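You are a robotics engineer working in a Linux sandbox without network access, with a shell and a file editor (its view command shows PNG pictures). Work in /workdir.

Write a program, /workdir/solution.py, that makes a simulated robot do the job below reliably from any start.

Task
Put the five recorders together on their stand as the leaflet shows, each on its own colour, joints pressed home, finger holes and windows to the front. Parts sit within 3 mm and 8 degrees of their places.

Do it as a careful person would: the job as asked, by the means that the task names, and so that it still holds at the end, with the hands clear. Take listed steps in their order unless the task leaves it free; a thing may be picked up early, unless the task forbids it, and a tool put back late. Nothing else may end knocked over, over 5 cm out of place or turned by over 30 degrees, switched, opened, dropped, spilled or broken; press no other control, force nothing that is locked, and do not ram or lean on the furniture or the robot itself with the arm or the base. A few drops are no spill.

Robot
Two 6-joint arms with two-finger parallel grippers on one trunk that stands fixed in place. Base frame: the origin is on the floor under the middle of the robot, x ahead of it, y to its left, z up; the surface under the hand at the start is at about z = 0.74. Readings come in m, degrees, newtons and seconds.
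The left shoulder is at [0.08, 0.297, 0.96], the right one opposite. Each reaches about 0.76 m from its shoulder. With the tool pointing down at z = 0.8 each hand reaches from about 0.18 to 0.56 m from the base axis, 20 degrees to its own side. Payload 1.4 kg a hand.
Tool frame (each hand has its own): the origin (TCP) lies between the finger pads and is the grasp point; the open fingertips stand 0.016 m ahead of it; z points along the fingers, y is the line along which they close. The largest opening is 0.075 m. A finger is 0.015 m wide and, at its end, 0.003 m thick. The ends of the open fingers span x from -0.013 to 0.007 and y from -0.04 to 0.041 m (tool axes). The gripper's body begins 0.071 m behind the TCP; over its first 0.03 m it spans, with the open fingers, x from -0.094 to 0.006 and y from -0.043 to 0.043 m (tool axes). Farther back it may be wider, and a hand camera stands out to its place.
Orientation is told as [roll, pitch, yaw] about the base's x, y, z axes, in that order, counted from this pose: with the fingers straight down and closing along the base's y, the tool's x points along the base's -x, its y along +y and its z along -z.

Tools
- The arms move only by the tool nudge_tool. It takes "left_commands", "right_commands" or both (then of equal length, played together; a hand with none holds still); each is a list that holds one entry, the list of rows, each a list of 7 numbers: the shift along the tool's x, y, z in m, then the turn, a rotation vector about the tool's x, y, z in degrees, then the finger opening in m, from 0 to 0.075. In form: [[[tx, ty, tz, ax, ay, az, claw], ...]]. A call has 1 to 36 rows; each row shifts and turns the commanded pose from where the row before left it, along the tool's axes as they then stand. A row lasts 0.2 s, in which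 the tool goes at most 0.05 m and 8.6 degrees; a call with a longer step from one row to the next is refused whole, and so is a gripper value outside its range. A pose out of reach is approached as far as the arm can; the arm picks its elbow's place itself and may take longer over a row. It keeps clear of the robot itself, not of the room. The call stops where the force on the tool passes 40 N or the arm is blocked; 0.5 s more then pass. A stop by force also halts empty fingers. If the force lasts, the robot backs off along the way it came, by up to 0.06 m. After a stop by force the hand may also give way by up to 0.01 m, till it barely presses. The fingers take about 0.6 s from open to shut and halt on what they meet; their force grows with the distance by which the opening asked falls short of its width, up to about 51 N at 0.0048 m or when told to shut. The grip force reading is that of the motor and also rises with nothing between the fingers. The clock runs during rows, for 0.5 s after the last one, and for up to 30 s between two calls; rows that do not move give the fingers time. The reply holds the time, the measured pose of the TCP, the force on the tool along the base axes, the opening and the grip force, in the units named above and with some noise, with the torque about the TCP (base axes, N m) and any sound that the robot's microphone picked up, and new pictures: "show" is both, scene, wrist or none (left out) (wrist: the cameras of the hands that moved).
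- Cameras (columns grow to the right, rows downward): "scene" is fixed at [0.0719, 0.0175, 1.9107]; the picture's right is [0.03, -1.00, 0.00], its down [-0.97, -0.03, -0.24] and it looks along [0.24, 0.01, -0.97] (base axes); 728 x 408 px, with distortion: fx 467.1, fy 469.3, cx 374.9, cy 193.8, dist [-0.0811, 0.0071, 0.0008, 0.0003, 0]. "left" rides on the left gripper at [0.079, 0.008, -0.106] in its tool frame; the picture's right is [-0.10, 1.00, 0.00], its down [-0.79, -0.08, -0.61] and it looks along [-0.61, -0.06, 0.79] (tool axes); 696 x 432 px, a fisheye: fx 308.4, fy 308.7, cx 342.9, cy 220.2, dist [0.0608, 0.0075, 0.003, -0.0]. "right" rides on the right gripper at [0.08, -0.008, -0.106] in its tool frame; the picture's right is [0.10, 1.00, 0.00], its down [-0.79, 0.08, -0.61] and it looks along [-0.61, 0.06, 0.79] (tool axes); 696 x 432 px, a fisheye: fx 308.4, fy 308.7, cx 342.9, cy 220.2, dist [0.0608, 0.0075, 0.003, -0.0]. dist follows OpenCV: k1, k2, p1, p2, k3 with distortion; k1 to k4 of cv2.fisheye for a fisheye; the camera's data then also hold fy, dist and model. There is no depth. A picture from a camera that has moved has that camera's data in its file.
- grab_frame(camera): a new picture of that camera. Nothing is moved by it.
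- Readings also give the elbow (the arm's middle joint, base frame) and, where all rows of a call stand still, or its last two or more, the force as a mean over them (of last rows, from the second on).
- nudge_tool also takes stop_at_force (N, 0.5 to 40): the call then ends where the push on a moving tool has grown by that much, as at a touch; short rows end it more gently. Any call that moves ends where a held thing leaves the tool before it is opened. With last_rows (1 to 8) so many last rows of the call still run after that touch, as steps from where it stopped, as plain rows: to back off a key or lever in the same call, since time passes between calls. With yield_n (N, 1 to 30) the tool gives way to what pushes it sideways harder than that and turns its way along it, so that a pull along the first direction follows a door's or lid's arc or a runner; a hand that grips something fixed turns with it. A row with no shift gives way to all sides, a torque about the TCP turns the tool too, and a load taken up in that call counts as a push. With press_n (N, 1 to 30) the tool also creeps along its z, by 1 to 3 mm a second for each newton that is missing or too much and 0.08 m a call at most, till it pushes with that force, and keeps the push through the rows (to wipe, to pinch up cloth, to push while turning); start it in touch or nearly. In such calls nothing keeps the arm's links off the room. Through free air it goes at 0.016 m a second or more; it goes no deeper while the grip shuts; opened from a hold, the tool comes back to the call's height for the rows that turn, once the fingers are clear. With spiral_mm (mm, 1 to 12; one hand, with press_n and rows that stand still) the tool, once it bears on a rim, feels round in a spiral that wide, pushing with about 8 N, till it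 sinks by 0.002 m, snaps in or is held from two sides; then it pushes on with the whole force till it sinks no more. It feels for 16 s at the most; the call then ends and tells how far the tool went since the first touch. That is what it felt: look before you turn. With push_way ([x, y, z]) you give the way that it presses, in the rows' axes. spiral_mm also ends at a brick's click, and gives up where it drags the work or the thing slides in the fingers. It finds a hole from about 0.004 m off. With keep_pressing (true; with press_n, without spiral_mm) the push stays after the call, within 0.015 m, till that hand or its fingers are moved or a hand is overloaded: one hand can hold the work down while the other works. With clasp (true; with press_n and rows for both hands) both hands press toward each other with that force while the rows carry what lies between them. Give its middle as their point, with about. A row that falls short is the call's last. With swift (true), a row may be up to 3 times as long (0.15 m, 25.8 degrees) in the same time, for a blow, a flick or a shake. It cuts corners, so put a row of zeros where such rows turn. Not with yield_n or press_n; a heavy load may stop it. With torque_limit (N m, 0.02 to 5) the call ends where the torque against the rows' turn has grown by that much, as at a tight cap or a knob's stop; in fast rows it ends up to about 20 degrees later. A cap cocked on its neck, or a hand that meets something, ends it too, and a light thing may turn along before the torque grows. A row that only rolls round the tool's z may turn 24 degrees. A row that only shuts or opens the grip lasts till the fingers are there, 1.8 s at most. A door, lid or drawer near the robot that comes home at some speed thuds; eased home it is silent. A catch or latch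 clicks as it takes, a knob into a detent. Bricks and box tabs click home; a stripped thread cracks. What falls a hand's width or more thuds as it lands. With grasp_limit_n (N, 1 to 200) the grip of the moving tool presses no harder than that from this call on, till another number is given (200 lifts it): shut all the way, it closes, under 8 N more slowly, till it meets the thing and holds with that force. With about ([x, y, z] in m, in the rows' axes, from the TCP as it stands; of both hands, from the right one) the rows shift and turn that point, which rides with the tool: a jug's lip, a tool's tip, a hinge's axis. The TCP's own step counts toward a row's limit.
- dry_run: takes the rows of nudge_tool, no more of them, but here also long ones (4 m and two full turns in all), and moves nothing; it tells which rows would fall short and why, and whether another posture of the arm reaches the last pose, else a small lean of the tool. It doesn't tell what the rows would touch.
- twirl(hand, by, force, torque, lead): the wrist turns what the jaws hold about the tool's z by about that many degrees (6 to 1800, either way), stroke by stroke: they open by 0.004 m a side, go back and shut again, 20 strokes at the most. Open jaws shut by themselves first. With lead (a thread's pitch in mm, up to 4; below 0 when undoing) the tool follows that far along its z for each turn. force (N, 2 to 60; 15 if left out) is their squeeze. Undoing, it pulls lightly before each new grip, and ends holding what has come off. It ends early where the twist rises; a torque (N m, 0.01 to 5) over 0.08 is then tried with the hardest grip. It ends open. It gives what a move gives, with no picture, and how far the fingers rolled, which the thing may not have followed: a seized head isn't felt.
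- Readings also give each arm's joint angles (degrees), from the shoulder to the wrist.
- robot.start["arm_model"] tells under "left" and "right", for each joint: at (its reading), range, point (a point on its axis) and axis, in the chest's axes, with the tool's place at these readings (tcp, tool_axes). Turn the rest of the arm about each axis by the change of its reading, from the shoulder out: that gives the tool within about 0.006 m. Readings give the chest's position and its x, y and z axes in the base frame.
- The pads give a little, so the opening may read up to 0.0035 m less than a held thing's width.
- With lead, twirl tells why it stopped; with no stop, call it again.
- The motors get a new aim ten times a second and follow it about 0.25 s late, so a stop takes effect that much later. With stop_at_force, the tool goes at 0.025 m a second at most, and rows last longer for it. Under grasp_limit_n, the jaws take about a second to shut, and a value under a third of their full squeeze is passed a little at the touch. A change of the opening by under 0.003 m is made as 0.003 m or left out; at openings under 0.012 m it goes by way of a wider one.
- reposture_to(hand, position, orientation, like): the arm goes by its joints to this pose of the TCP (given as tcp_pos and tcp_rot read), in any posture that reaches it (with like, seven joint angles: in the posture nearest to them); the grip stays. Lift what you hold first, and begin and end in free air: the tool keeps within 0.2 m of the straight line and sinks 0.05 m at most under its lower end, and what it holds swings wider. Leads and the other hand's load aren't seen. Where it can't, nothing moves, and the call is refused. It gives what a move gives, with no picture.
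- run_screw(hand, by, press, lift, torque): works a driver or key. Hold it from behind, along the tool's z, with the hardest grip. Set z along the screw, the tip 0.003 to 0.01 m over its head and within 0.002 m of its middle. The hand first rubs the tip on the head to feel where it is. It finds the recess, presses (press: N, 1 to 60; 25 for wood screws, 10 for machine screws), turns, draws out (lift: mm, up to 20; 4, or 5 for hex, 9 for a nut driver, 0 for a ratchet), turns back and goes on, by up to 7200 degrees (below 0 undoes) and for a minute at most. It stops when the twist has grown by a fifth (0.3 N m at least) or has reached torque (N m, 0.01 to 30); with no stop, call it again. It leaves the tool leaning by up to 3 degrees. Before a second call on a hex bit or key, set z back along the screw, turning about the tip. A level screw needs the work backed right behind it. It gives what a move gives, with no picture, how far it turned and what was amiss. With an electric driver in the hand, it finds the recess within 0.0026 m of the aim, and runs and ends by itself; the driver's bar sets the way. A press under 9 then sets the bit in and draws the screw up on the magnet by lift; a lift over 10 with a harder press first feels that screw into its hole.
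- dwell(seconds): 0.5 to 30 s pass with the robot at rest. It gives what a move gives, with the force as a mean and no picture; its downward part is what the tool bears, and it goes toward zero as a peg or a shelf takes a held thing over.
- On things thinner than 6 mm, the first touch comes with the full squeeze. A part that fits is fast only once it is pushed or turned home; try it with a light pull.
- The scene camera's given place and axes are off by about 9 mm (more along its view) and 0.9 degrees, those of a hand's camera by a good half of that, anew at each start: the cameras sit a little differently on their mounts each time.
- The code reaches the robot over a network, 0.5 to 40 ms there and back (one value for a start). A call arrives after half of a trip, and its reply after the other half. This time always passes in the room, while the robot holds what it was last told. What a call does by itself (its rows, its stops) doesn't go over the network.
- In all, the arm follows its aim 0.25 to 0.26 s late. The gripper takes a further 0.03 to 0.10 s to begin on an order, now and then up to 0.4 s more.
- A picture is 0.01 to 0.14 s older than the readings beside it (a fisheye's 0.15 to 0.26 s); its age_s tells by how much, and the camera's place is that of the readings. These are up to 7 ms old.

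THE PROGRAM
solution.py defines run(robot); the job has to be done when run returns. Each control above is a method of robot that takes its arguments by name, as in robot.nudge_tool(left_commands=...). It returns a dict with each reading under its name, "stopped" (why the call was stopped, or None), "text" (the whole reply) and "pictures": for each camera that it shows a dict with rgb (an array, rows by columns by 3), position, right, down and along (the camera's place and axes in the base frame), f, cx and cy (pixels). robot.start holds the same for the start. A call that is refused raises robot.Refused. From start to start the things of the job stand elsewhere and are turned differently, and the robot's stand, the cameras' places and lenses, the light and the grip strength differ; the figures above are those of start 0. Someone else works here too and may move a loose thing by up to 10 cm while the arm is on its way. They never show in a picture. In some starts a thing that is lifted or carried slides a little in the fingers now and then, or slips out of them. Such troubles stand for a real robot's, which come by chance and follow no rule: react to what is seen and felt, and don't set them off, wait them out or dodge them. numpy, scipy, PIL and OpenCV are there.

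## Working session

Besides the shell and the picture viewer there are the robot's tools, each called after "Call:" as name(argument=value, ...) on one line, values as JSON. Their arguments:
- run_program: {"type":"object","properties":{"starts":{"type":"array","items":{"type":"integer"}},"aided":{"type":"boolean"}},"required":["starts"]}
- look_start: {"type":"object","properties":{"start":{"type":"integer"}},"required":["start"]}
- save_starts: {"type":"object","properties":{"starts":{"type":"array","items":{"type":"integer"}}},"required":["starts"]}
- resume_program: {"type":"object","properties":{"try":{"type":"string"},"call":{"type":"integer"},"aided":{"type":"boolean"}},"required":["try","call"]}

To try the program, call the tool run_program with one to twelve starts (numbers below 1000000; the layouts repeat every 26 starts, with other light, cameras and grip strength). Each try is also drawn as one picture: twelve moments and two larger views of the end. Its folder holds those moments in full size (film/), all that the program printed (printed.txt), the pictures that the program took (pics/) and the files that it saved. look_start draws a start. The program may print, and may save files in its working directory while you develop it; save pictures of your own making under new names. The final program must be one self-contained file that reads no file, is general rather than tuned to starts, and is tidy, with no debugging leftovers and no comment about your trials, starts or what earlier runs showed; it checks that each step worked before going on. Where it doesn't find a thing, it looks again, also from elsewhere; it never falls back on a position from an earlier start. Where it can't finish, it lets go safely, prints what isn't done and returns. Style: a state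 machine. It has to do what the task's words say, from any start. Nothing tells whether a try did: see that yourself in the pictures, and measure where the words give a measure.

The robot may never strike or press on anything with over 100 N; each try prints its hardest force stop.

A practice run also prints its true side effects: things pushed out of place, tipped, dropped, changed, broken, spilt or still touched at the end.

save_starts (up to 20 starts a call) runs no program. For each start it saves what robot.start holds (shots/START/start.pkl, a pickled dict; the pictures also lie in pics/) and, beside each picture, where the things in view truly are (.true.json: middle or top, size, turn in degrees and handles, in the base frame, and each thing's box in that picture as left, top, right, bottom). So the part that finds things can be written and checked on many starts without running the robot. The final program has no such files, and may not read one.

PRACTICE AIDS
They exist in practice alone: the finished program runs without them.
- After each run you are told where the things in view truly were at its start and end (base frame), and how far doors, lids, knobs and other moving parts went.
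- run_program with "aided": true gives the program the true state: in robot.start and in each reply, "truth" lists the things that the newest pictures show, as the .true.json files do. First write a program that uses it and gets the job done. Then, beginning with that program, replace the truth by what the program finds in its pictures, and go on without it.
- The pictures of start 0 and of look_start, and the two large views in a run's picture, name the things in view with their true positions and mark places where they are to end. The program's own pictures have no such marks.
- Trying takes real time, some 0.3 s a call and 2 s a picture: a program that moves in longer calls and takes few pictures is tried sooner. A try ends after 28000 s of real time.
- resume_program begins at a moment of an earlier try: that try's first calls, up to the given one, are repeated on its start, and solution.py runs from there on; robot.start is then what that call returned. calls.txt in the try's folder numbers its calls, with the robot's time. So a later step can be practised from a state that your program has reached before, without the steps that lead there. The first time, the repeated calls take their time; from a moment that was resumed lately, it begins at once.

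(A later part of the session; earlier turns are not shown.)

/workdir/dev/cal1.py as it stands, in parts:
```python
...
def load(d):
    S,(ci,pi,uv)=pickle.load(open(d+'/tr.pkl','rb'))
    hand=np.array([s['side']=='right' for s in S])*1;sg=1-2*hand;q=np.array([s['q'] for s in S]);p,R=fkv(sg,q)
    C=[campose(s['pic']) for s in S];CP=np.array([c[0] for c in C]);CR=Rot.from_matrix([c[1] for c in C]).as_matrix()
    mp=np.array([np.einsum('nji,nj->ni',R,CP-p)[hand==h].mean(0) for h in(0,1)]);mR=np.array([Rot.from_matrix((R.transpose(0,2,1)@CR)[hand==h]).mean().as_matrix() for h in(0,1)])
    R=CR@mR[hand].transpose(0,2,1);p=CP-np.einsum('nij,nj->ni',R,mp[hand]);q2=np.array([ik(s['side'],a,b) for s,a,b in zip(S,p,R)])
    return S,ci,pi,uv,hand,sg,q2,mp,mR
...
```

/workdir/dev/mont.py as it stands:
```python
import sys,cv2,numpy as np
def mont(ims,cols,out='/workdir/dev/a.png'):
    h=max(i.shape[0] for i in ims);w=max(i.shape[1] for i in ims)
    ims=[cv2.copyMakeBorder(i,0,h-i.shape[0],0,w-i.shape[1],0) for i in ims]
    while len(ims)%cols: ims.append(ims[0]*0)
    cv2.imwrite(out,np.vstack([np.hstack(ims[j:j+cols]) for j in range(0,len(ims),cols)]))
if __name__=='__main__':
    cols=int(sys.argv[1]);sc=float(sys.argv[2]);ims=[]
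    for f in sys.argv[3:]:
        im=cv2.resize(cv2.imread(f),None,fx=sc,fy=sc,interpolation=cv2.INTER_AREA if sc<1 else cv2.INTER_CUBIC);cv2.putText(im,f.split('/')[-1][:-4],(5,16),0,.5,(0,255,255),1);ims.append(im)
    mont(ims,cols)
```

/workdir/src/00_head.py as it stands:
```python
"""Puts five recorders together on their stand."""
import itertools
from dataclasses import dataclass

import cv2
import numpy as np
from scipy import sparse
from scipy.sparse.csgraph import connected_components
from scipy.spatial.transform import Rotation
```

```bash
cd /workdir; cat src/25_rig.py src/30_view.py src/35_calibration.py; cat dev/lib.py
```

```text
class Hitch(Exception):
    """A step did not go as planned."""


class Rig:
    """Both arms and the link to the robot."""

    def __init__(self, robot):
        self.robot = robot
        self.arms = [Arm("left", robot.start), Arm("right", robot.start)]

    def other(self, arm):
        return self.arms[arm is self.arms[0]]

    def drive(self, aims, show="none"):
        """Plays a list of aims for each arm given, together; returns the last reply."""
        plans = {arm: arm.rows(way) for arm, way in aims.items()}
        length = max(len(rows) for rows, _ in plans.values())
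        for rows, stations in plans.values():
            stations += stations[-1:] * (length - len(rows))
            rows += [[0.0] * 6 + rows[-1][6:]] * (length - len(rows))
        for first in range(0, length, ROWS):
            commands = {arm.side + "_commands": [rows[first:first + ROWS]] for arm, (rows, _) in plans.items()}
            reply = self.robot.nudge_tool(**commands, show=show if first + ROWS >= length else "none")
            for arm, (_, stations) in plans.items():
                arm.aim = stations[first:first + ROWS][-1]
            self.read(reply)
            fault = reply["stopped"] or next((k for k in reply if "out of reach" in k or "would meet" in k), None)
            if fault:
                for arm in plans:
                    self.anchor(arm)
                raise Hitch(fault)
        return reply

    def read(self, reply):
        for arm in self.arms:
            arm.read(reply)

    def anchor(self, arm):
        """Sets the command to a known pose, after the robot has changed it by itself."""
        arm.aim = np.clip(arm.reading, JOINT_LOW + DEG, JOINT_HIGH - DEG)
        tool = chain(arm.aim)[2]
        angles = Rotation.from_matrix(tool[:3, :3] @ hand_axes(0.0, 0.0).T).as_euler("xyz", degrees=True)
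        try:
            self.read(self.robot.reposture_to(hand=arm.side, position=(arm.shoulder + tool[:3, 3]).tolist(),
                                              orientation=angles.tolist()))
        except self.robot.Refused:
            arm.aim = arm.reading

    def glide(self, routes):
        """Moves arms through free air by way of the given joint angles, easing in and out."""
        aims, last_stretch = {}, {}
        for arm, route in routes.items():
            corners = np.array([arm.angles, *route])
            fine = np.vstack([np.linspace(a, b, 20) for a, b in zip(corners, corners[1:])])
            tools = arm.pose(fine)
            steps = np.linalg.norm(untwist(inverse(tools[:-1]) @ tools[1:]).reshape(-1, 2, 3), axis=2)
            clock = np.r_[0, np.cumsum((steps / [ROW_SHIFT, ROW_TURN]).max(1) + 1e-9)]
            count = int(clock[-1] * 1.05) + 3
            pace = np.minimum(np.minimum(np.arange(1, count + 1), np.arange(count, 0, -1)), 3)
            ticks = np.cumsum(pace) / pace.sum() * clock[-1]
            path = list(np.column_stack([np.interp(ticks, clock, joint) for joint in fine.T]))
            aims[arm], last_stretch[arm] = arm.aims_along(path + path[-1:] * 2), corners[-1] - corners[-2]
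        self.drive(aims)
        for arm in routes:
            arm.learn_lead(last_stretch[arm])

    def slide(self, arm, tool, pace=0.012):
        """Moves the tool in a straight line, by so much a row."""
        step = untwist(inverse(arm.tool) @ tool)
        count = int(max(np.linalg.norm(step[:3]) / pace, np.linalg.norm(step[3:]) / (4 * DEG))) + 1
        self.follow(arm, arm.solve(arm.tool @ twist(np.outer(np.arange(1, count + 1) / count, step))))

    def follow(self, arm, path):
        """Moves through joint angles, one set a row, and lets the arm settle."""
        if joint_margin(np.array(path)).min() < 2 * DEG:
            raise Hitch("out of reach")
        self.drive({arm: arm.aims_along([*path, path[-1], path[-1]])})

    def jaws(self, arm, opening):
        arm.opening = opening
        self.drive({arm: [arm.aim] * 2})

    def look(self, *arms):
        """A view from the camera of each of these arms."""
        pictures = self.drive({arm: [arm.aim] for arm in arms}, show="wrist")["pictures"]
        return [View(pictures[arm.side]["rgb"], arm, self.arms) for arm in arms]


# --------------------------------------------------------------------- views

def fisheye(points, lens):
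    """Pixels of points given in the camera's axes."""
    off = np.hypot(points[..., 0], points[..., 1]) + 1e-12
    angle = np.arctan2(off, points[..., 2])
    square = angle * angle
    scale = angle * (1 + square * (lens[..., 4] + square * (lens[..., 5] + square * lens[..., 6]))) / off
    return points[..., :2] * scale[..., None] * lens[..., :2] + lens[..., 2:4]


def sight_lines(pixels, lens):
    flat = (pixels - lens[..., 2:4]) / lens[..., :2]
    angle = bent = np.linalg.norm(flat, axis=-1)
    for _ in range(10):
        angle = bent / (1 + angle ** 2 * (lens[..., 4] + angle ** 2 * (lens[..., 5] + angle ** 2 * lens[..., 6])))
    return np.concatenate([unit(flat) * np.sin(angle)[..., None], np.cos(angle)[..., None]], -1)


def sample(image, pixels):
    """An image's values between its pixels."""
    flat = pixels.astype(np.float32).reshape(-1, 2)
    padded = np.vstack([flat, np.zeros((1024 - len(flat) % 1024, 2), np.float32)]).reshape(-1, 1024, 2)
    values = cv2.remap(image, padded, None, cv2.INTER_LINEAR, borderMode=cv2.BORDER_REPLICATE)
    return values.reshape((-1,) + image.shape[2:])[:len(flat)].reshape(pixels.shape[:-1] + image.shape[2:])


class View:
    """A hand camera's picture, with where the camera was and what the robot itself hid from it."""

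    def __init__(self, rgb, arm, arms):
        self.rgb, self.arm = rgb, arm
        self.states = {each: (each.reading, each.torque, each.width) for each in arms}
        self.place()

    def place(self, pose=None):
        angles = {arm: reading + arm.link_shift(torque) for arm, (reading, torque, _) in self.states.items()}
        self.pose = self.arm.pose(angles[self.arm]) @ self.arm.mount if pose is None else pose
        self.eye, self.lens = self.pose[:3, 3], self.arm.lens
        self.free = np.zeros(self.rgb.shape[:2], np.float32)      # how far each pixel sees past the robot
        cv2.circle(self.free, self.lens[2:4].astype(int).tolist(), int(1.1 * self.lens[0]), 9.0, -1)
        rim = turn(2, np.arange(8) * np.pi / 4)[..., 0]
        covers = []
        for arm, (_, _, width) in self.states.items():
            middles = carry(inverse(self.pose), arm.balls(angles[arm], width))
            across = unit(np.cross(middles, X))
            edges = middles[:, None] + (ARM_RADII + 0.0015)[:, None, None] * (
                rim[:, :1] * across[:, None] + rim[:, 1:2] * np.cross(unit(middles), across)[:, None])
            ahead = (unit(middles)[:, 2] > 0.1) & ((ARM_GROUPS < 4) | (arm is not self.arm))
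            for group in np.unique(ARM_GROUPS[ahead]):
                own = ahead & (ARM_GROUPS == group)
                hull = cv2.convexHull(fisheye(edges[own], self.lens).round().astype(np.int32).reshape(-1, 2))
                covers.append((np.linalg.norm(middles[own], axis=1).min() - 0.01, hull))
        for depth, hull in sorted(covers, key=lambda cover: -cover[0]):
            cv2.fillConvexPoly(self.free, hull, float(depth))
        self.free[:3] = self.free[-3:] = self.free[:, :3] = self.free[:, -3:] = 0

    def pixels(self, points):
        return fisheye((points - self.eye) @ self.pose[:3, :3], self.lens)

    def sees(self, points, pixels=None):
        pixels = self.pixels(points) if pixels is None else pixels
        return sample(self.free, pixels.round()) > np.linalg.norm(points - self.eye, axis=-1)


# --------------------------------------------------------------- calibration

def match_features(views):
    """Spots seen in three views or more, as arrays of view number, spot number and pixel."""
    sift = cv2.SIFT_create(1200, contrastThreshold=0.012)
    pixels, looks = [], []
    for view in views:
        grey = cv2.cvtColor(view.rgb, cv2.COLOR_RGB2GRAY)
        mask = cv2.erode((view.free > 5).astype(np.uint8), np.ones((15, 15)))
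        spots, look = sift.detectAndCompute(grey, mask)
        look = look if spots else np.zeros((0, 128))
        pixels.append(np.reshape([spot.pt for spot in spots], (-1, 2)) - 0.25)
        looks.append(np.sqrt(look / look.sum(1, keepdims=True)))
    first = np.cumsum([0] + [len(each) for each in pixels])
    apart = np.array([[np.linalg.norm(a.eye - b.eye) + 0.25 * np.linalg.norm(a.pose[:3, 2] - b.pose[:3, 2])
                       for b in views] for a in views])
    links = [np.zeros((0, 2), int)]
    for i, j in sorted({(min(i, j), max(i, j)) for i, row in enumerate(apart) for j in np.argsort(row)[1:13]}):
        if min(len(looks[i]), len(looks[j])) < 20:
            continue
        unlike = 1 - looks[i] @ looks[j].T
        best, two = unlike.argmin(1), np.partition(unlike, 1, axis=1)
        here = np.flatnonzero((two[:, 0] < 0.55 * two[:, 1]) & (unlike.argmin(0)[best] == np.arange(len(best))))
        if len(here) < 18:
            continue
        a, b = sight_lines(pixels[i][here], views[i].lens), sight_lines(pixels[j][best[here]], views[j].lens)
        agree = cv2.findEssentialMat(a[:, :2] / a[:, 2:], b[:, :2] / b[:, 2:], np.eye(3), cv2.RANSAC, 0.999, 0.004)[1]
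        if agree is not None and agree.sum() >= 16:
            links.append(np.column_stack([first[i] + here, first[j] + best[here]])[agree.ravel() > 0])
    links = np.vstack(links)
    graph = sparse.coo_matrix((np.ones(len(links)), links.T), shape=(first[-1], first[-1]))
    spot = connected_components(graph, directed=False)[1]
    seen_in = np.repeat(np.arange(len(views)), np.diff(first))
    counts = sparse.coo_matrix((np.ones(len(spot)), (spot, seen_in))).toarray()
    keep = ((counts.sum(1) >= 3) & (counts.max(1) == 1))[spot]
    return seen_in[keep], np.unique(spot[keep], return_inverse=True)[1], np.vstack(pixels)[keep]


def blocks(values, columns, count):
    """A sparse matrix with one block in each row of blocks."""
    return sparse.bsr_matrix((values, columns, np.arange(len(columns) + 1)),
                             shape=(values.shape[1] * len(columns), values.shape[2] * count)).tocsr()


def sums(values, index):
    out = np.zeros((index.max() + 1,) + values.shape[1:])
    np.add.at(out, index, values)
    return out


def bundle_adjust(cameras, spread, seen_in, spot, pixels):
    """The values, of zero mean and a known spread, for which cameras(values) best explain the matched spots."""
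    values = np.zeros(len(spread))
    poses, lenses = cameras(values)
    lines = (poses[seen_in, :3, :3] @ sight_lines(pixels, lenses[seen_in])[..., None])
    across = 1.001 * np.eye(3) - lines * lines.transpose(0, 2, 1)
    points = np.linalg.solve(sums(across, spot), sums(across @ (poses[seen_in, :3, 3:] + 0.7 * lines), spot))[..., 0]
    for step in range(22):
        poses, lenses = cameras(values)
        if step % 4 == 0:
            moved = [cameras(values + nudge) for nudge in 1e-6 * np.eye(len(values))]
            by_value = np.array([np.hstack([untwist(inverse(poses) @ pose), lens - lenses]).ravel()
                                 for pose, lens in moved]).T / 1e-6
        back, lens = inverse(poses)[seen_in], lenses[seen_in]
        local = (back[:, :3, :3] @ points[spot, :, None])[..., 0] + back[:, :3, 3]
        shown = fisheye(local, lens)
        miss = np.linalg.norm(shown - pixels, axis=1)
        weight = 2.5 / np.hypot(1, miss / max(0.6, 30 * 0.6 ** step))[:, None, None]
        by_local = weight * np.stack([fisheye(local + n, lens) - shown for n in 1e-6 * np.eye(3)], -1) / 1e-6
        by_lens = weight * np.stack([fisheye(local, lens + n) - shown for n in np.eye(7)], -1)
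        by_point = by_local @ back[:, :3, :3]
        by_camera = blocks(np.concatenate([-by_local, np.cross(by_local, local[:, None]), by_lens], 2),
                           seen_in, len(poses))
        away = points - poses[:, :3, 3].mean(0)
        away /= (away ** 2).sum(1, keepdims=True)
        damping = 1e-6 * np.eye(3) + max(0.003, 30 * 0.4 ** step) * away[:, :, None] * away[:, None]
        slack = blocks(np.linalg.inv(sums(by_point.transpose(0, 2, 1) @ by_point, spot) + damping),
                       np.arange(len(points)), len(points))
        by_point, gaps = blocks(by_point, spot, len(points)), ((shown - pixels) * weight[:, 0]).ravel()
        tie, pull = by_camera.T @ by_point, by_point.T @ gaps
        normal = by_value.T @ (by_camera.T @ by_camera - tie @ slack @ tie.T).toarray() @ by_value
        change = -np.linalg.solve(normal + np.diag(spread ** -2.0),
                                  by_value.T @ (by_camera.T @ gaps - tie @ (slack @ pull)) + values / spread ** 2)
        points = points - (slack @ (pull + tie.T @ (by_value @ change))).reshape(-1, 3)
        values = values + change
    return values, points[sums(miss, spot) < 0.8 * np.bincount(spot)], np.median(miss)


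def calibrate(arms, views):
    """Finds how arms and cameras truly stand from what they saw; returns points in the room."""
    side = np.array([arms.index(view.arm) for view in views])
    readings, torques = (np.array([view.states[view.arm][k] for view in views]) for k in (0, 1))
    given = [(arm.base, arm.offset, arm.mount, arm.flex, arm.backlash, arm.lens) for arm in arms]
    arm_spread = np.r_[[0.004] * 3, [0.01] * 3, [0.04] * 6, [0.006] * 3, [0.01] * 3, 0.3 * FLEX, 0.4 * BACKLASH,
                       [4.0] * 4, 0.01, 0.002, 0.001]

    def cameras(values):
        poses, slips = np.zeros((len(views), 4, 4)), values[2 * len(arm_spread):].reshape(-1, 6)
        for k, (arm, (base, offset, mount, flex, backlash, lens)) in enumerate(zip(arms, given)):
            own = np.split(values[k * len(arm_spread):][:len(arm_spread)], [6, 12, 18, 24, 30])
            arm.base, arm.offset, arm.mount = base @ twist(own[0]), offset + own[1], mount @ twist(own[2])
            arm.flex, arm.backlash, arm.lens = flex + own[3], backlash + own[4], lens + own[5]
            poses[side == k] = arm.pose((readings + arm.link_shift(torques) + slips)[side == k]) @ arm.mount
        return poses, np.array([arm.lens for arm in arms])[side]

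    matches = match_features(views)
    if len(matches[0]) < 300:
        raise Hitch("the pictures have too little in common")
    values, points, miss = bundle_adjust(cameras, np.r_[arm_spread, arm_spread, [0.05 * DEG] * readings.size], *matches)
    for view, pose in zip(views, cameras(values)[0]):
        view.place(pose)
    if miss > 1.0:
        raise Hitch("the pictures don't agree")
    return points
import glob,pickle,sys,time,os
for f in sorted(glob.glob('/workdir/src/[0-9]*.py')): exec(compile(open(f).read(),f,'exec'))
from mont import mont
from lay import truth
np.set_printoptions(suppress=True,linewidth=220,precision=2)
def start(i): return pickle.load(open(f'/workdir/shots/{i}/start.pkl','rb'))
TOURS={int(d.split('start')[-1]):d for d in sorted(glob.glob('/workdir/runs/01[45]_start*'))}
def tour(i):
    V,st=pickle.load(open(TOURS[i]+'/tour.pkl','rb'));arms=[Arm(k,st) for k in('left','right')];views=[]
    for rgb,side,states in V:
        v=View.__new__(View);v.rgb=rgb;v.arm=arms[side=='right'];v.states=dict(zip(arms,states));v.place();views.append(v)
    return arms,views
def caltour(i):
    arms,views=tour(i);d=pickle.load(open(TOURS[i]+'/cal.pkl','rb'))
    for a,x in zip(arms,d[0]): a.__dict__.update(x)
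    for v,p in zip(views,d[1]): v.place(p)
    return arms,views,d[2]
```

```bash
cd /workdir; cat dev/exp9.py; cat dev/t_cal.py; cat dev/lay.py; cat dev/mont.py; cat dev/exp7.py; cat dev/arm_exp.py | tail -80
```

```text
import pickle,time
TOUR=[(0.2, 0.35, 1.15, 10, 50, 10), (0.2, 0.5, 1.0, -30, 0, -20), (0.25, 0.55, 1.0, -20, 30, -10), (0.35, 0.6, 1.0, -20, 40, 0), (0.5, 0.6, 1.05, -30, 60, 30), (0.5, 0.6, 1.0, 10, 50, 30), (0.55, 0.25, 1.0, -70, 40, 10), (0.45, 0.15, 1.0, -70, 20, 20), (0.2, 0.15, 1.0, -20, 30, 30), (0.2, 0.1, 1.0, -10, 60, -30),(0.25, 0.15, 1.0, 30, 40, 0), (0.3, 0.15, 1.0, 20, 10, -30),(0.55, 0.15, 1.0, 20, 40, -20),(0.5, 0.35, 1.0, 60, 20, -20)]
def run(robot):
    rig=Rig(robot);views=[];t=time.time()
    for k in range(14):
        routes={}
        for arm in rig.arms:
            x,y,z,h,l,r=TOUR[k*arm.sign];arm.opening=AJAR
            routes[arm]=[arm.solve(frame((x,y*arm.sign,z),hand_axes(h*DEG*arm.sign,l*DEG,r*DEG*arm.sign)))]
        try: rig.glide(routes)
        except Hitch as e: print(k,e)
        views+=rig.look(*rig.arms)
    pickle.dump(([(v.rgb,v.arm.side,list(v.states.values())) for v in views],robot.start),open('tour.pkl','wb'))
    print([np.degrees(a.extra_lead).round(1).tolist() for a in rig.arms],int(time.time()-t))
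import lib
from lib import *
ba=lib.bundle_adjust
def spy(c,s,*m):
    t=time.time();r=ba(c,s,*m);spy.r=r;print('obs',len(m[0]),'min/view',np.sort(np.bincount(m[0]))[:4],'miss %.2f'%r[2],'slip',np.degrees(r[0][74:].reshape(-1,6).std(0)),'t %.1f'%(time.time()-t),end=' ');return r
lib.bundle_adjust=spy
for i in map(int,sys.argv[1:]):
    arms,views=tour(i);t=time.time();print(i,end=' ');P=calibrate(arms,views);print('T %.1f'%(time.time()-t))
    for k,a in enumerate(arms):
        v=spy.r[0][37*k:];print('   ',v[:6]*([1e3]*3+[57.3]*3),(a.flex/FLEX).round(1),(a.backlash/BACKLASH).round(1),v[30:34].round(1))
    pickle.dump(([a.__dict__ for a in arms],[v.pose for v in views],P),open(TOURS[i]+'/cal.pkl','wb'))
import pickle,numpy as np,cv2,json
def truth(i):
    T={}
    for c in ['scene','left','right']:
        for t in json.load(open(f'/workdir/shots/{i}/pics/000_{c}.true.json'))['things']: T[t['name']]=t
    return T
COL={'red':(220,30,30),'cream':(230,220,160),'brown':(130,70,30),'blue':(40,70,220),'green':(30,160,50)}
if __name__=='__main__':
    ims=[]
    names=set()
    for i in range(26):
        T=truth(i); names|=set(T)
        im=np.full((300,560,3),90,np.uint8)
        P=lambda x,y:(int(280-y*400),int(340-x*400))
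        for y in (.3,-.3): cv2.circle(im,P(.06,y),int(.5*400),(120,120,120),1)
        for n,t in T.items():
            c=COL.get(n.split()[0],(0,0,0)); x,y,z=t['centre']
            a=np.radians(t['yaw'])
            if 'head' in n:
                L=t['size'][2]/2-.01
                cv2.line(im,P(x-L*np.cos(a),y-L*np.sin(a)),P(x+L*np.cos(a),y+L*np.sin(a)),c,10)
            elif 'recorder' in n: cv2.circle(im,P(x,y),6 if 'foot' in n else 4,c,-1); cv2.line(im,P(x,y),P(x+.03*np.cos(a),y+.03*np.sin(a)),(255,255,255),1)
            else:
                sx,sy=t['size'][0]/2,t['size'][1]/2
                cv2.polylines(im,[np.array([P(x+u*sx*np.cos(a)-v*sy*np.sin(a),y+u*sx*np.sin(a)+v*sy*np.cos(a)) for u,v in [(1,1),(1,-1),(-1,-1),(-1,1)]])],True,c)
        cv2.putText(im,f'{i} n={len(T)}',(5,25),0,0.7,(255,255,0),2); im[:,-1]=0; im[-1]=0; ims.append(im)
        print(i,[(n[:2]+n.split()[-1][:1],t['size'][2],t['size'][0]) for n,t in T.items() if 'foot' in n], T.get('drying board',{}).get('foot_top_z'))
    print(names)
    ims+= [ims[0]*0]*2
    cv2.imwrite('dev/lay.png',np.vstack([np.hstack(ims[j*4:j*4+4]) for j in range(7)])[...,::-1])
import sys,cv2,numpy as np
def mont(ims,cols,out='/workdir/dev/a.png'):
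    h=max(i.shape[0] for i in ims);w=max(i.shape[1] for i in ims)
    ims=[cv2.copyMakeBorder(i,0,h-i.shape[0],0,w-i.shape[1],0) for i in ims]
    while len(ims)%cols: ims.append(ims[0]*0)
    cv2.imwrite(out,np.vstack([np.hstack(ims[j:j+cols]) for j in range(0,len(ims),cols)]))
if __name__=='__main__':
    cols=int(sys.argv[1]);sc=float(sys.argv[2]);ims=[]
    for f in sys.argv[3:]:
        im=cv2.resize(cv2.imread(f),None,fx=sc,fy=sc,interpolation=cv2.INTER_AREA if sc<1 else cv2.INTER_CUBIC);cv2.putText(im,f.split('/')[-1][:-4],(5,16),0,.5,(0,255,255),1);ims.append(im)
    mont(ims,cols)
RESUME=None
def inhand(A,n,half):
    c=A.thing(n)[0];return carry(inverse(A.T),c-half*Z)
def j1down(A,d):
    th=A.th.copy();th[1]-=d/A.jac(A.T[:3,3])[2,1];A.step(th)
def work(robot,L,R):
    peg=np.array([.45,.124,.765])
    L.go(tool([.40,.27,.88],-70,55))
    n='cream foot';pick(R,n,.023,-40,35)
    R.line(up(R.T,.2),step=.03);R.go(tool([.3,-.13,1.],40,35));T=tool(peg+(.056+.052)*Z,40,35);R.go(up(T,.02));R.line(T);R.shot();R.say('over',n)
    tip=inhand(R,n,.033);print(tip*1e3);R.trim(tip,peg+.042*Z);R.say('over',n);tip=(tip+inhand(R,n,.033))/2;R.trim(tip,peg+.042*Z);R.shot();L.shot();R.shot();R.say('over',n)
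    h=R.landing(tip,.807)[2];j1down(R,h+.005);R.say('j1',n)
    for z in(.03,.015,.004,-.001):
        T=frame(peg+z*Z,T[:3,:3])@frame(-tip);R.line(T,step=.004);R.say('down',n)
    R.jaws(.045);R.say('open',n);R.line(up(R.T,.04));R.shot();R.say('up',n)
    R.go(tool([.3,-.15,.97],0,50))
    f=n;n='cream body';pick(R,n,.045,-10,45)
    R.line(up(R.T,.1));R.say('up',n);R.go(tool([.34,-.1,.99],0,45))
    T=tool(peg+(.066+.1245+.01)*Z,40,45);R.go(up(T,.02));R.line(T);L.shot();R.shot();R.say('over',n,f)
    tip=inhand(R,n,.0795);print(tip*1e3);goal=R.thing(f)[0]+.033*Z
    R.trim(tip,goal);R.say('over',n,f);tip=(tip+inhand(R,n,.0795))/2;R.trim(tip,goal);R.say('over',n,f)
    h=R.landing(tip,goal[2])[2];j1down(R,h+.004);R.say('j1',n,f)
    for F in(3,6,9,12,15,18,21,24):
        z=carry(R.T,tip)[2];T=frame([*goal[:2],z],T[:3,:3])@frame(-tip);rep=R.push(T,-F*Z);R.say('F%d'%F,n,f)
        if rep['stopped']: break
    L.shot();R.push(R.T,0*Z,8);R.say('F0',n,f)
    R.jaws(.045);R.say('open',n,f);R.line(R.T@frame(-.06*Z));R.shot();R.say('up',n,f)
    def __init__(s,robot,side,aim=None,grip=.075):
        s.robot=robot;s.side=side;c=CAL[side];s.base,s.offset,s.mount=map(np.array,c);s.grip=grip;s.bias=np.zeros(6)
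        s.aim=s.canon(robot.start['arm_model'][side]['at']) if aim is None else aim;s.read(robot.start)
    def canon(s,r):
        q=np.array(r)[[0,1,3,4,5,6]]*DEG;q[4]-=np.pi/2
        return q*([-1,1,1,1,-1,-1] if s.side=='left' else 1)
    def read(s,rep):
        side=s.side;q=s.canon(rep[side+'_joint angles']);O,A,T=chain(q);p=T[:3,3];b=np.array([.06,.3 if side=='left' else -.3,.96])
        M=np.vstack([np.cross(A,p-O).T,np.cross(A,O[2]-O).T*[1,1,0,0,0,0],np.eye(6)*.2])
        q=q+np.linalg.lstsq(M,np.r_[rep[side+'_tcp_pos']-b-p,rep[side+'_elbow']-b-O[2],np.zeros(6)],rcond=None)[0]
        s.q=q;s.rep=rep;s.F=np.array(rep[side+'_force']);s.w=rep[side+'_grip_width'];s.g=weight_torque(q)
        tm=STIFFNESS*(s.aim-q)-s.g;s.th=q+s.offset-FLEX*tm-PLAY*np.tanh(tm/.1);s.T=s.fk(s.th)
    def fk(s,th): return s.base@chain(th)[2]
    def ik(s,T):
        th=joint_angles(inverse(s.base)@T);assert np.all(joint_margin(th)>0),np.degrees(th);return th
    def fric(s,th):
        g=np.abs(weight_torque(th));return (np.array([.45,.65,1.05,1.05,.9,.9])+g*[0,.1,0,.2,0,0])*DEG
    def aim_for(s,th,lead):
        tm=STIFFNESS*lead-weight_torque(th);return th-s.offset+FLEX*tm+PLAY*np.tanh(tm/.1)+lead
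    def jac(s,p,th=None):
        O,A,_=chain(s.th if th is None else th);A=A@s.base[:3,:3].T;return np.vstack([np.cross(A,p-carry(s.base,O)).T,A.T])
    def send(s,aims,grip=None,**kw):
        if grip is not None: s.grip=grip
        qq=[s.aim]
        for q in aims:
            d=untwist(inverse(chain(qq[-1])[2])@chain(q)[2]);n=int(max(np.linalg.norm(d[:3])/.045,np.linalg.norm(d[3:])/.14))+1;qq+=list(np.linspace(qq[-1],q,n+1)[1:])
        T=chain(np.array(qq))[2];d=untwist(inverse(T[:-1])@T[1:]);d[:,3:]/=DEG;rows=np.c_[d,np.full(len(d),s.grip)].tolist()
        rep=s.robot.nudge_tool(**{s.side+'_commands':[rows]},**kw);s.aim=qq[-1];s.read(rep);N[0]+=1
        if rep['stopped']: print('STOPPED',rep['stopped']);s.aim=s.q.copy()
        STATE[N[0]]={a.side:(a.aim,a.grip) for a in ARMS}
        if rep['pictures']: LOG.append(dict(side=s.side,rgb=rep['pictures'][s.side]['rgb'],cam=s.T@s.mount,tools={a.side:(a.T,a.w) for a in ARMS},truth=rep.get('truth'),call=N[0]))
        return rep
    def leads(s,ths,force=None):
        out=[];th=s.th.copy();way=np.clip((s.aim-s.q-s.bias)/s.fric(th),-.7,.7)
        for x in ths:
            m=np.abs(x-th)>.06*DEG;way=np.where(m,np.sign(x-th),way);th=np.where(m,x,th);out.append(s.aim_for(th,s.bias+way*s.fric(th)))
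        return out
    def go(s,T,**kw):
        th=s.ik(T);a=s.leads([th])[0];d=untwist(inverse(s.T)@T);n=int(1.7*max(np.linalg.norm(d[:3])/.045,np.linalg.norm(d[3:])/.14))+2
        t=.5-.5*np.cos(np.pi*np.arange(1,n+1)/n);th0=s.th;rep=s.send(list(s.aim+t[:,None]*(a-s.aim))+[a]*2,**kw)
        m=abs(s.th-th0)>2*DEG;s.bias=s.bias+.3*m*(s.aim-s.q-s.bias-np.sign(s.th-th0)*s.fric(th));return rep
    def line(s,T,step=.008,**kw):
        d=untwist(inverse(s.T)@T);n=int(max(np.linalg.norm(d[:3])/step,np.linalg.norm(d[3:])/.07))+1
        a=s.leads(s.ik(s.T@twist(np.arange(1,n+1)[:,None]/n*d)));return s.send(a+[a[-1]]*2,**kw)
    def step(s,th): a=s.leads([th]);return s.send(a*3)
    def jaws(s,w,**kw): return s.send([s.aim]*2,grip=w,**kw)
    def shot(s): return s.send([s.aim],show='wrist')
    def landing(s,tip,z):
        p=carry(s.T,tip);J=s.jac(p)[:3];v=J[:,1]/J[2,1];return p+v*(z-p[2]),J-np.outer(v,J[2]),p[2]-z
    def trim(s,tip,goal,tol=.0005):
        more=0
        for k in range(6):
            p,J,h=s.landing(tip,goal[2]);e=(goal-p)[:2];pass
            if np.linalg.norm(e)<tol: break
            th=s.th.copy();th[3:5]+=np.linalg.solve(J[:2,3:5],e)
            h2=carry(s.fk(th),tip)[2]-goal[2]
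            if not .002<h2<.012: th[1]+=(.006-h2)/s.jac(p)[2,1]
            th0=s.th;s.step(th+more);more=np.where(abs(s.th-th0)<.5*abs(th-th0),more+np.sign(th-th0)*.12*DEG,0)
        print('trim',k,e*1e3,end=' ')
    def push(s,T,F,rows=3):
        th=s.ik(T);lead=s.bias+s.jac(T[:3,3],th)[:3].T@F/STIFFNESS;a=s.aim_for(th,lead);return s.send(list(np.linspace(s.aim,a,rows+1)[1:])+[a])
    def thing(s,name):
        for t in s.rep['truth']:
            if t['name']==name.replace(' ',' recorder '): return np.array(t['centre']),t['yaw'],t['tilt']
    def say(s,tag,*names):
        print(N[0],tag,'tcp',s.T[:3,3]*1e3,'F',s.F,'w',s.w,*[(*(t[0]*1e3).round().astype(int).tolist(),int(t[1]),t[2]) for t in map(s.thing,names) if t],*[(k,v) for k,v in s.rep.items() if not k.startswith(('left_','right_','chest','truth','text','pict','clock','stopped')) and 'allow' not in k])
ARMS=[];N=[0];LOG=[];STATE={}
def up(T,z): return frame(Z*z)@T
def tool(p,az,lean,roll=0): return frame(p,hand_axes(az*DEG,lean*DEG,roll*DEG))
def pick(A,name,dz,az,lean):
    for _ in range(2):
        T=tool(A.thing(name)[0]+dz*Z,az,lean);A.go(T@frame(-.06*Z),grip=.05);A.shot()
    T=tool(A.thing(name)[0]+dz*Z,az,lean);A.line(T);A.step(A.ik(T));A.jaws(0);A.shot();A.say('shut',name)
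def run(robot):
    if RESUME:
        st=pickle.load(open(f'/workdir/runs/{RESUME[0]}/log.pkl','rb'))[1][RESUME[1]];N[0]=RESUME[1];ARMS[:]=[Arm(robot,k,*v) for k,v in st.items()]
    else: ARMS[:]=[Arm(robot,k) for k in('left','right')]
    t=time.time()
    try: work(robot,*ARMS)
    finally: pickle.dump((LOG,STATE),open('log.pkl','wb'));print('time',time.time()-t)
```

View /workdir/start0/pics/000_scene.png

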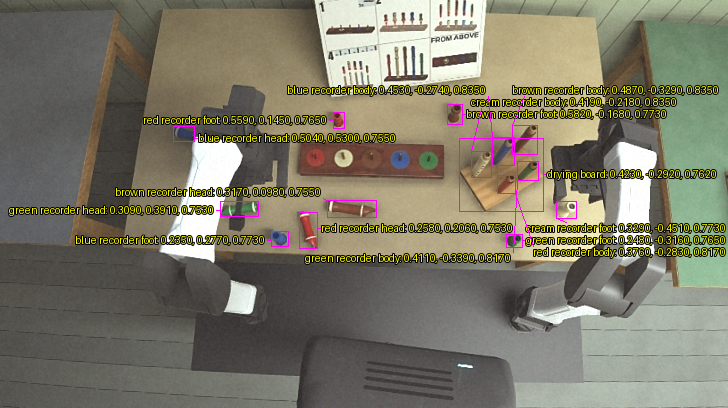

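View /workdir/start0/pics/000_left.png

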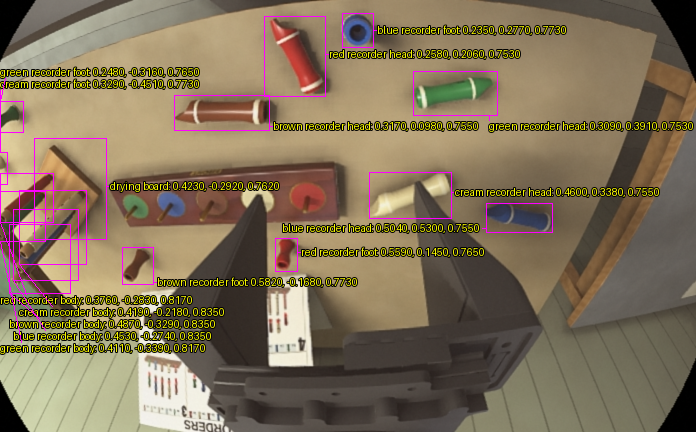

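```bash
cd /workdir/dev; cat cal_exp.py | head -20; cat mk.sh; cat v6.py | head -40; python3 -c "
import pickle
for r in ['006_start0','008_start0','009_start0','012_start0','013_start0']:
    d=pickle.load(open(f'/workdir/runs/{r}/log.pkl','rb'))
    L=d[0] if isinstance(d,tuple) else d
    print(r,len(L),list(L[0].keys()) if isinstance(L[0],dict) else type(L[0]))
d=pickle.load(open('/workdir/runs/006_start0/cal.pkl','rb'));print(type(d),d.keys() if isinstance(d,dict) else len(d))
import json
for t in json.load(open('/workdir/shots/0/pics/000_scene.true.json'))['things']: print(t)
"
```

```text
CAL={'left': [[[0.9998212, 0.0117424, -0.0148248, 0.0653886], [-0.0116997, 0.9999272, 0.0029657, 0.3072372], [0.0148586, -0.0027918, 0.9998857, 0.9611073], [0.0, 0.0, 0.0, 1.0]], [0.0142917, 0.0003568, 0.0142158, -0.0047517, 0.0199737, -0.0378783], [[-0.0955158, -0.7878487, -0.608417, 0.0832307], [0.9954201, -0.0780182, -0.0552446, 0.0095303], [-0.0039432, -0.6109072, 0.7916924, -0.1118589], [0.0, 0.0, 0.0, 1.0]]], 'right': [[[0.9997881, 0.0121392, -0.0166261, 0.057081], [-0.0120808, 0.9999205, 0.0036105, -0.2947804], [0.0166686, -0.0034089, 0.9998553, 0.9637642], [0.0, 0.0, 0.0, 1.0]], [0.0075647, 0.0071882, 0.0045381, -0.0280491, -0.0088638, -0.0417944], [[0.0990411, -0.7898598, -0.6052374, 0.0728728], [0.9950833, 0.0788296, 0.0599596, -0.0070798], [0.0003509, -0.6082001, 0.7937837, -0.1061723], [0.0, 0.0, 0.0, 1.0]]]}
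cd /workdir/dev; cat ../src/00_head.py ../src/10_geometry.py cal_exp.py arm_exp.py $1 > ../solution.py
from view1 import *
ims=[]
for r in ('008','009'):
    S=[l for l in pickle.load(open(f'../runs/{r}_start0/log.pkl','rb')) if l['kind']=='shot']
    for i,s in enumerate(S):
        im=cv2.resize((255*(s['pic']['rgb']/255.)**.7).astype(np.uint8)[...,::-1],None,fx=.45,fy=.45,interpolation=cv2.INTER_AREA);cv2.putText(im,f"{r} {i} {s['side']} {s['tag']}",(3,12),0,.4,(0,255,255));ims.append(im)
mont(ims,6);print(len(ims))
006_start0 186 ['kind', 'side', 'qs', 'q0', 'q', 'rep']
008_start0 51 ['kind', 'side', 'qs', 'q0', 'q', 'rep']
009_start0 83 ['kind', 'side', 'qs', 'q0', 'q', 'rep']
012_start0 15 ['side', 'rgb', 'cam', 'tools', 'truth', 'call']
013_start0 10 ['side', 'rgb', 'cam', 'tools', 'truth', 'call']
<class 'dict'> dict_keys(['cams', 'K', 'B', 'o', 'M', 'X'])
{'name': 'red recorder foot', 'centre': [0.559, 0.145, 0.765], 'size': [0.027, 0.027, 0.051], 'yaw': -79.0, 'tilt': 0, 'foot_top_z': [0.74, 0.791], 'box': [333, 112, 344, 128]}
{'name': 'cream recorder foot', 'centre': [0.329, -0.451, 0.773], 'size': [0.031, 0.031, 0.066], 'yaw': 69.0, 'tilt': 0, 'foot_top_z': [0.74, 0.806], 'box': [556, 201, 576, 218]}
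{'name': 'brown recorder foot', 'centre': [0.582, -0.168, 0.773], 'size': [0.031, 0.031, 0.066], 'yaw': 125.0, 'tilt': 0, 'foot_top_z': [0.74, 0.806], 'box': [447, 104, 462, 124]}
{'name': 'blue recorder foot', 'centre': [0.235, 0.277, 0.773], 'size': [0.031, 0.031, 0.066], 'yaw': 35.0, 'tilt': 0, 'foot_top_z': [0.74, 0.806], 'box': [271, 231, 288, 246]}
{'name': 'green recorder foot', 'centre': [0.248, -0.316, 0.765], 'size': [0.027, 0.027, 0.051], 'yaw': -128.0, 'tilt': 0, 'foot_top_z': [0.74, 0.791], 'box': [506, 234, 522, 247]}
{'name': 'red recorder body', 'centre': [0.376, -0.283, 0.817], 'size': [0.02, 0.02, 0.122], 'yaw': -46.0, 'tilt': 0, 'foot_top_z': [0.756, 0.878], 'box': [497, 175, 515, 193]}
{'name': 'red recorder head', 'centre': [0.258, 0.206, 0.753], 'size': [0.027, 0.027, 0.094], 'yaw': 20.0, 'tilt': 89, 'foot_top_z': [0.739, 0.768], 'box': [299, 212, 317, 248]}
{'name': 'cream recorder body', 'centre': [0.419, -0.218, 0.835], 'size': [0.023, 0.023, 0.159], 'yaw': -83.0, 'tilt': 0, 'foot_top_z': [0.756, 0.915], 'box': [471, 151, 491, 177]}
{'name': 'cream recorder head', 'centre': [0.46, 0.338, 0.755], 'size': [0.031, 0.031, 0.122], 'yaw': 111.0, 'tilt': 89, 'foot_top_z': [0.739, 0.771]}
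{'name': 'brown recorder body', 'centre': [0.487, -0.329, 0.835], 'size': [0.023, 0.023, 0.159], 'yaw': -38.0, 'tilt': 0, 'foot_top_z': [0.756, 0.915], 'box': [512, 125, 537, 154]}
{'name': 'brown recorder head', 'centre': [0.317, 0.098, 0.755], 'size': [0.031, 0.031, 0.122], 'yaw': 82.0, 'tilt': 89, 'foot_top_z': [0.739, 0.771], 'box': [327, 200, 376, 217]}
{'name': 'blue recorder body', 'centre': [0.453, -0.274, 0.835], 'size': [0.023, 0.023, 0.159], 'yaw': -68.0, 'tilt': 0, 'foot_top_z': [0.756, 0.915], 'box': [492, 137, 514, 165]}
{'name': 'blue recorder head', 'centre': [0.504, 0.53, 0.755], 'size': [0.031, 0.031, 0.122], 'yaw': 74.0, 'tilt': 89, 'foot_top_z': [0.739, 0.771], 'box': [173, 126, 194, 141]}
{'name': 'green recorder body', 'centre': [0.411, -0.339, 0.817], 'size': [0.02, 0.02, 0.122], 'yaw': -30.0, 'tilt': 0, 'foot_top_z': [0.756, 0.878], 'box': [517, 161, 538, 180]}
{'name': 'green recorder head', 'centre': [0.309, 0.391, 0.753], 'size': [0.027, 0.027, 0.094], 'yaw': -79.0, 'tilt': 89, 'foot_top_z': [0.739, 0.768], 'box': [220, 201, 258, 216]}
{'name': 'drying board', 'centre': [0.423, -0.292, 0.762], 'size': [0.184, 0.124, 0.044], 'yaw': -58.0, 'tilt': 0, 'foot_top_z': [0.74, 0.784], 'box': [459, 138, 543, 211]}
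```

```bash
cd /workdir/dev; cat view1.py; cat > p1.py <<'E'
from lib import *
ims=[]
for r in('012','013'):
    L=pickle.load(open(f'../runs/{r}_start0/log.pkl','rb'))[0]
    for i,s in enumerate(L):
        im=cv2.resize(s['rgb'][...,::-1],None,fx=.45,fy=.45,interpolation=cv2.INTER_AREA);cv2.putText(im,f"{r} {i} {s['side']}",(3,12),0,.4,(0,255,255));ims.append(im)
mont(ims,5)
E
python3 p1.py
```

```text
from cal1 import *; from mont import mont
K=K0+[.1,-.3,-1.0,-.2,0,0,0]
def rect(rgb,P,R,o,u,v,w,h,res):
    a,b=np.meshgrid((np.arange(int(w/res))+.5)*res-w/2,(np.arange(int(h/res))+.5)*res-h/2)
    X=np.array(o)+a[...,None]*np.array(u)+b[...,None]*np.array(v);uv=proj((X-P)@R,K).astype(np.float32)
    return cv2.remap(rgb,uv[...,0],uv[...,1],cv2.INTER_CUBIC)
def grid(im,res,step=.01):
    h,w=im.shape[:2];o=im.copy()
    for k in range(-40,41):
        c=(255,255,0) if k==0 else (0,255,255) if k%5==0 else (255,255,255)
        x=int(round(w/2+k*step/res));y=int(round(h/2+k*step/res));cv2.line(o,(x,0),(x,h),c);cv2.line(o,(0,y),(w,y),c)
    return cv2.addWeighted(o,.3,im,.7,0)
if __name__=='__main__':
    d='../runs/006_start2';S=[l for l in pickle.load(open(d+'/log.pkl','rb')) if l['kind']=='shot'];th,X,(P,R)=pickle.load(open(d+'/ba.pkl','rb'))
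    c=np.array([.5,0,.76]);uv=proj(np.einsum('nji,nj->ni',R,c-P),K);ok=[i for i in np.argsort(np.linalg.norm(P-c,axis=1)) if 30<uv[i,1]<200 and 150<uv[i,0]<550][:24]
    for z in np.arange(.755,.768,.001):
        A=np.array([rect(S[i]['pic']['rgb'],P[i],R[i],[.5,0,z],[0,-1,0],[-1,0,0],.36,.06,.001) for i in ok]).astype(float);A=A/A.sum(-1,keepdims=True).clip(1);A-=np.median(A,(1,2),keepdims=True)
        print(round(z,3),np.abs(A-np.median(A,0)).mean().round(5),end=' | ')
    z=.762
    A=np.array([rect(S[i]['pic']['rgb'],P[i],R[i],[.5,0,z],[0,-1,0],[-1,0,0],.42,.12,.00025) for i in ok]);ims=[grid(np.clip(np.median(A,0)*1.8,0,255).astype(np.uint8),.00025)]
    A=np.array([rect(S[i]['pic']['rgb'],P[i],R[i],[.5,0,.78],[0,-1,0],[0,0,-1],.42,.08,.00025) for i in ok]);ims+=[grid(np.clip(np.median(A,0)*1.8,0,255).astype(np.uint8),.00025)]
    cv2.imwrite('a.png',np.vstack(ims)[...,::-1])
    m=(X[:,2]>.78)&(X[:,2]<1.15)&(X[:,0]>.6)&(X[:,0]<1.0)&(abs(X[:,1])<.3);print(np.percentile(X[m],[1,10,50,90,99],axis=0))
```

View /workdir/dev/a.png

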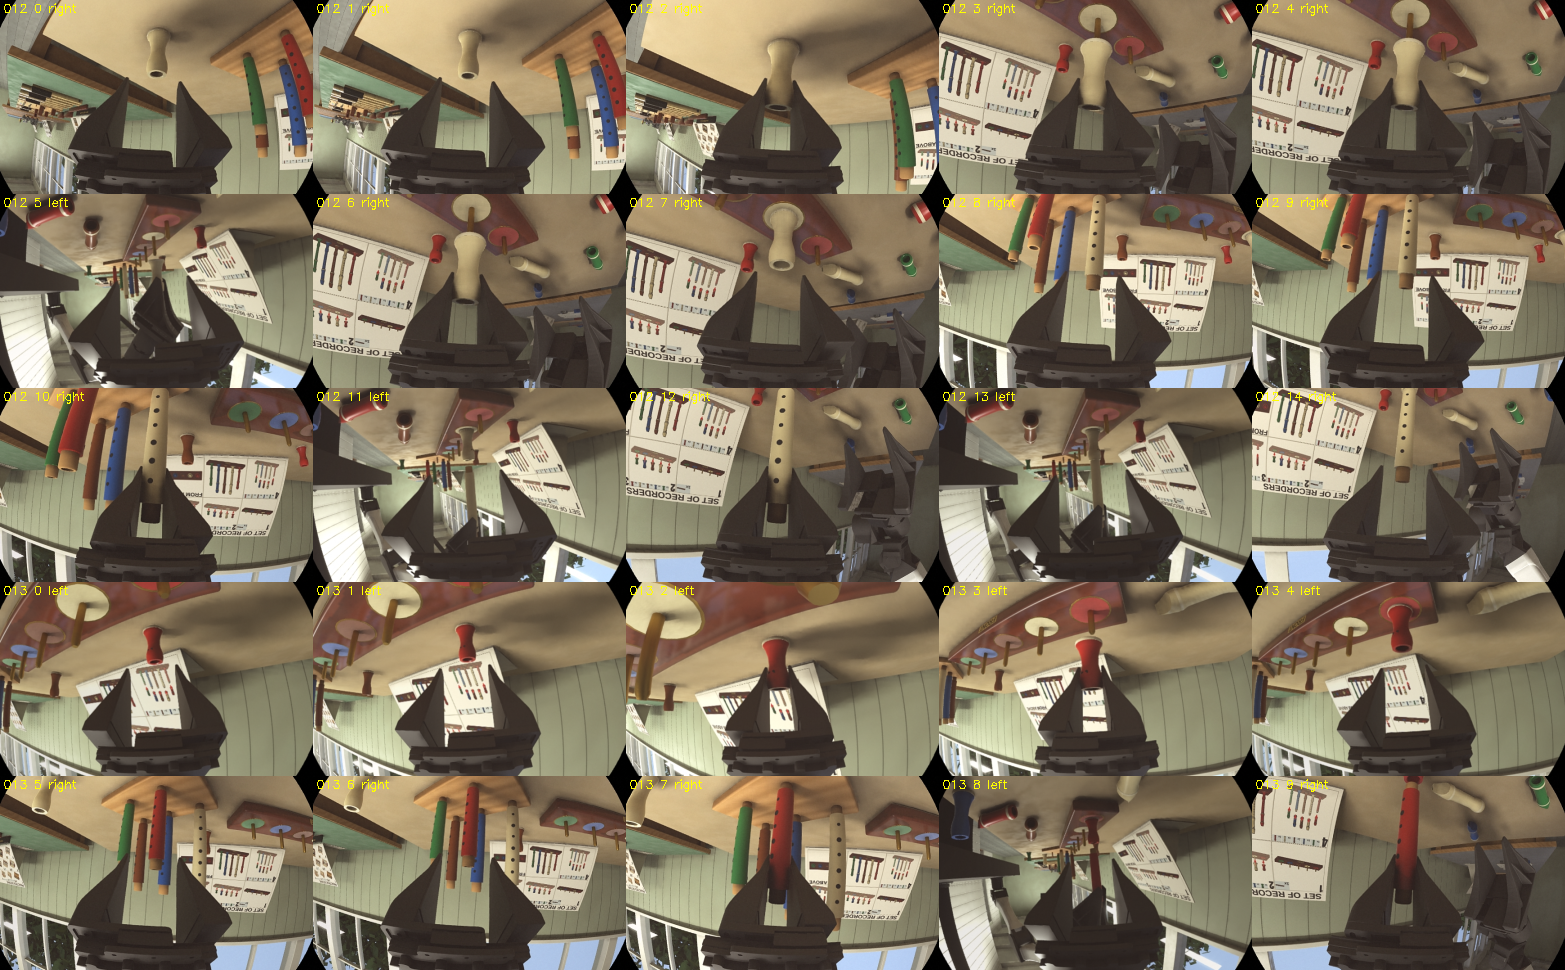

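```bash
cd /workdir/dev; python3 - <<'E'
import pickle,numpy as np
for r in ('006','008','009'):
    S=[l for l in pickle.load(open(f'../runs/{r}_start0/log.pkl','rb')) if l['kind']=='shot']
    print(r,len(S),S[0].keys(), S[0]['pic'].keys())
d=pickle.load(open('../runs/006_start0/cal.pkl','rb'));print(type(d['cams']),len(d['cams']),np.shape(d['cams'][0]),d['K'])
E
python3 v6.py
```

```text
006 90 dict_keys(['kind', 'side', 'q', 'qc', 'w', 'pic', 'truth', 'tag']) dict_keys(['position', 'right', 'down', 'along', 'f', 'cx', 'cy', 'fy', 'dist', 'model', 'age_s', 'rgb'])
008 20 dict_keys(['kind', 'side', 'q', 'qc', 'w', 'pic', 'truth', 'tag', 'P', 'R', 'tools']) dict_keys(['position', 'right', 'down', 'along', 'f', 'cx', 'cy', 'fy', 'dist', 'model', 'age_s', 'rgb'])
009 18 dict_keys(['kind', 'side', 'q', 'qc', 'w', 'pic', 'truth', 'tag', 'P', 'R', 'tools']) dict_keys(['position', 'right', 'down', 'along', 'f', 'cx', 'cy', 'fy', 'dist', 'model', 'age_s', 'rgb'])
<class 'numpy.ndarray'> 90 (4, 4) [3.08673893e+02 3.08665984e+02 3.41387719e+02 2.19937848e+02
 6.03526054e-02 7.50000000e-03 3.00000000e-03]
38
```

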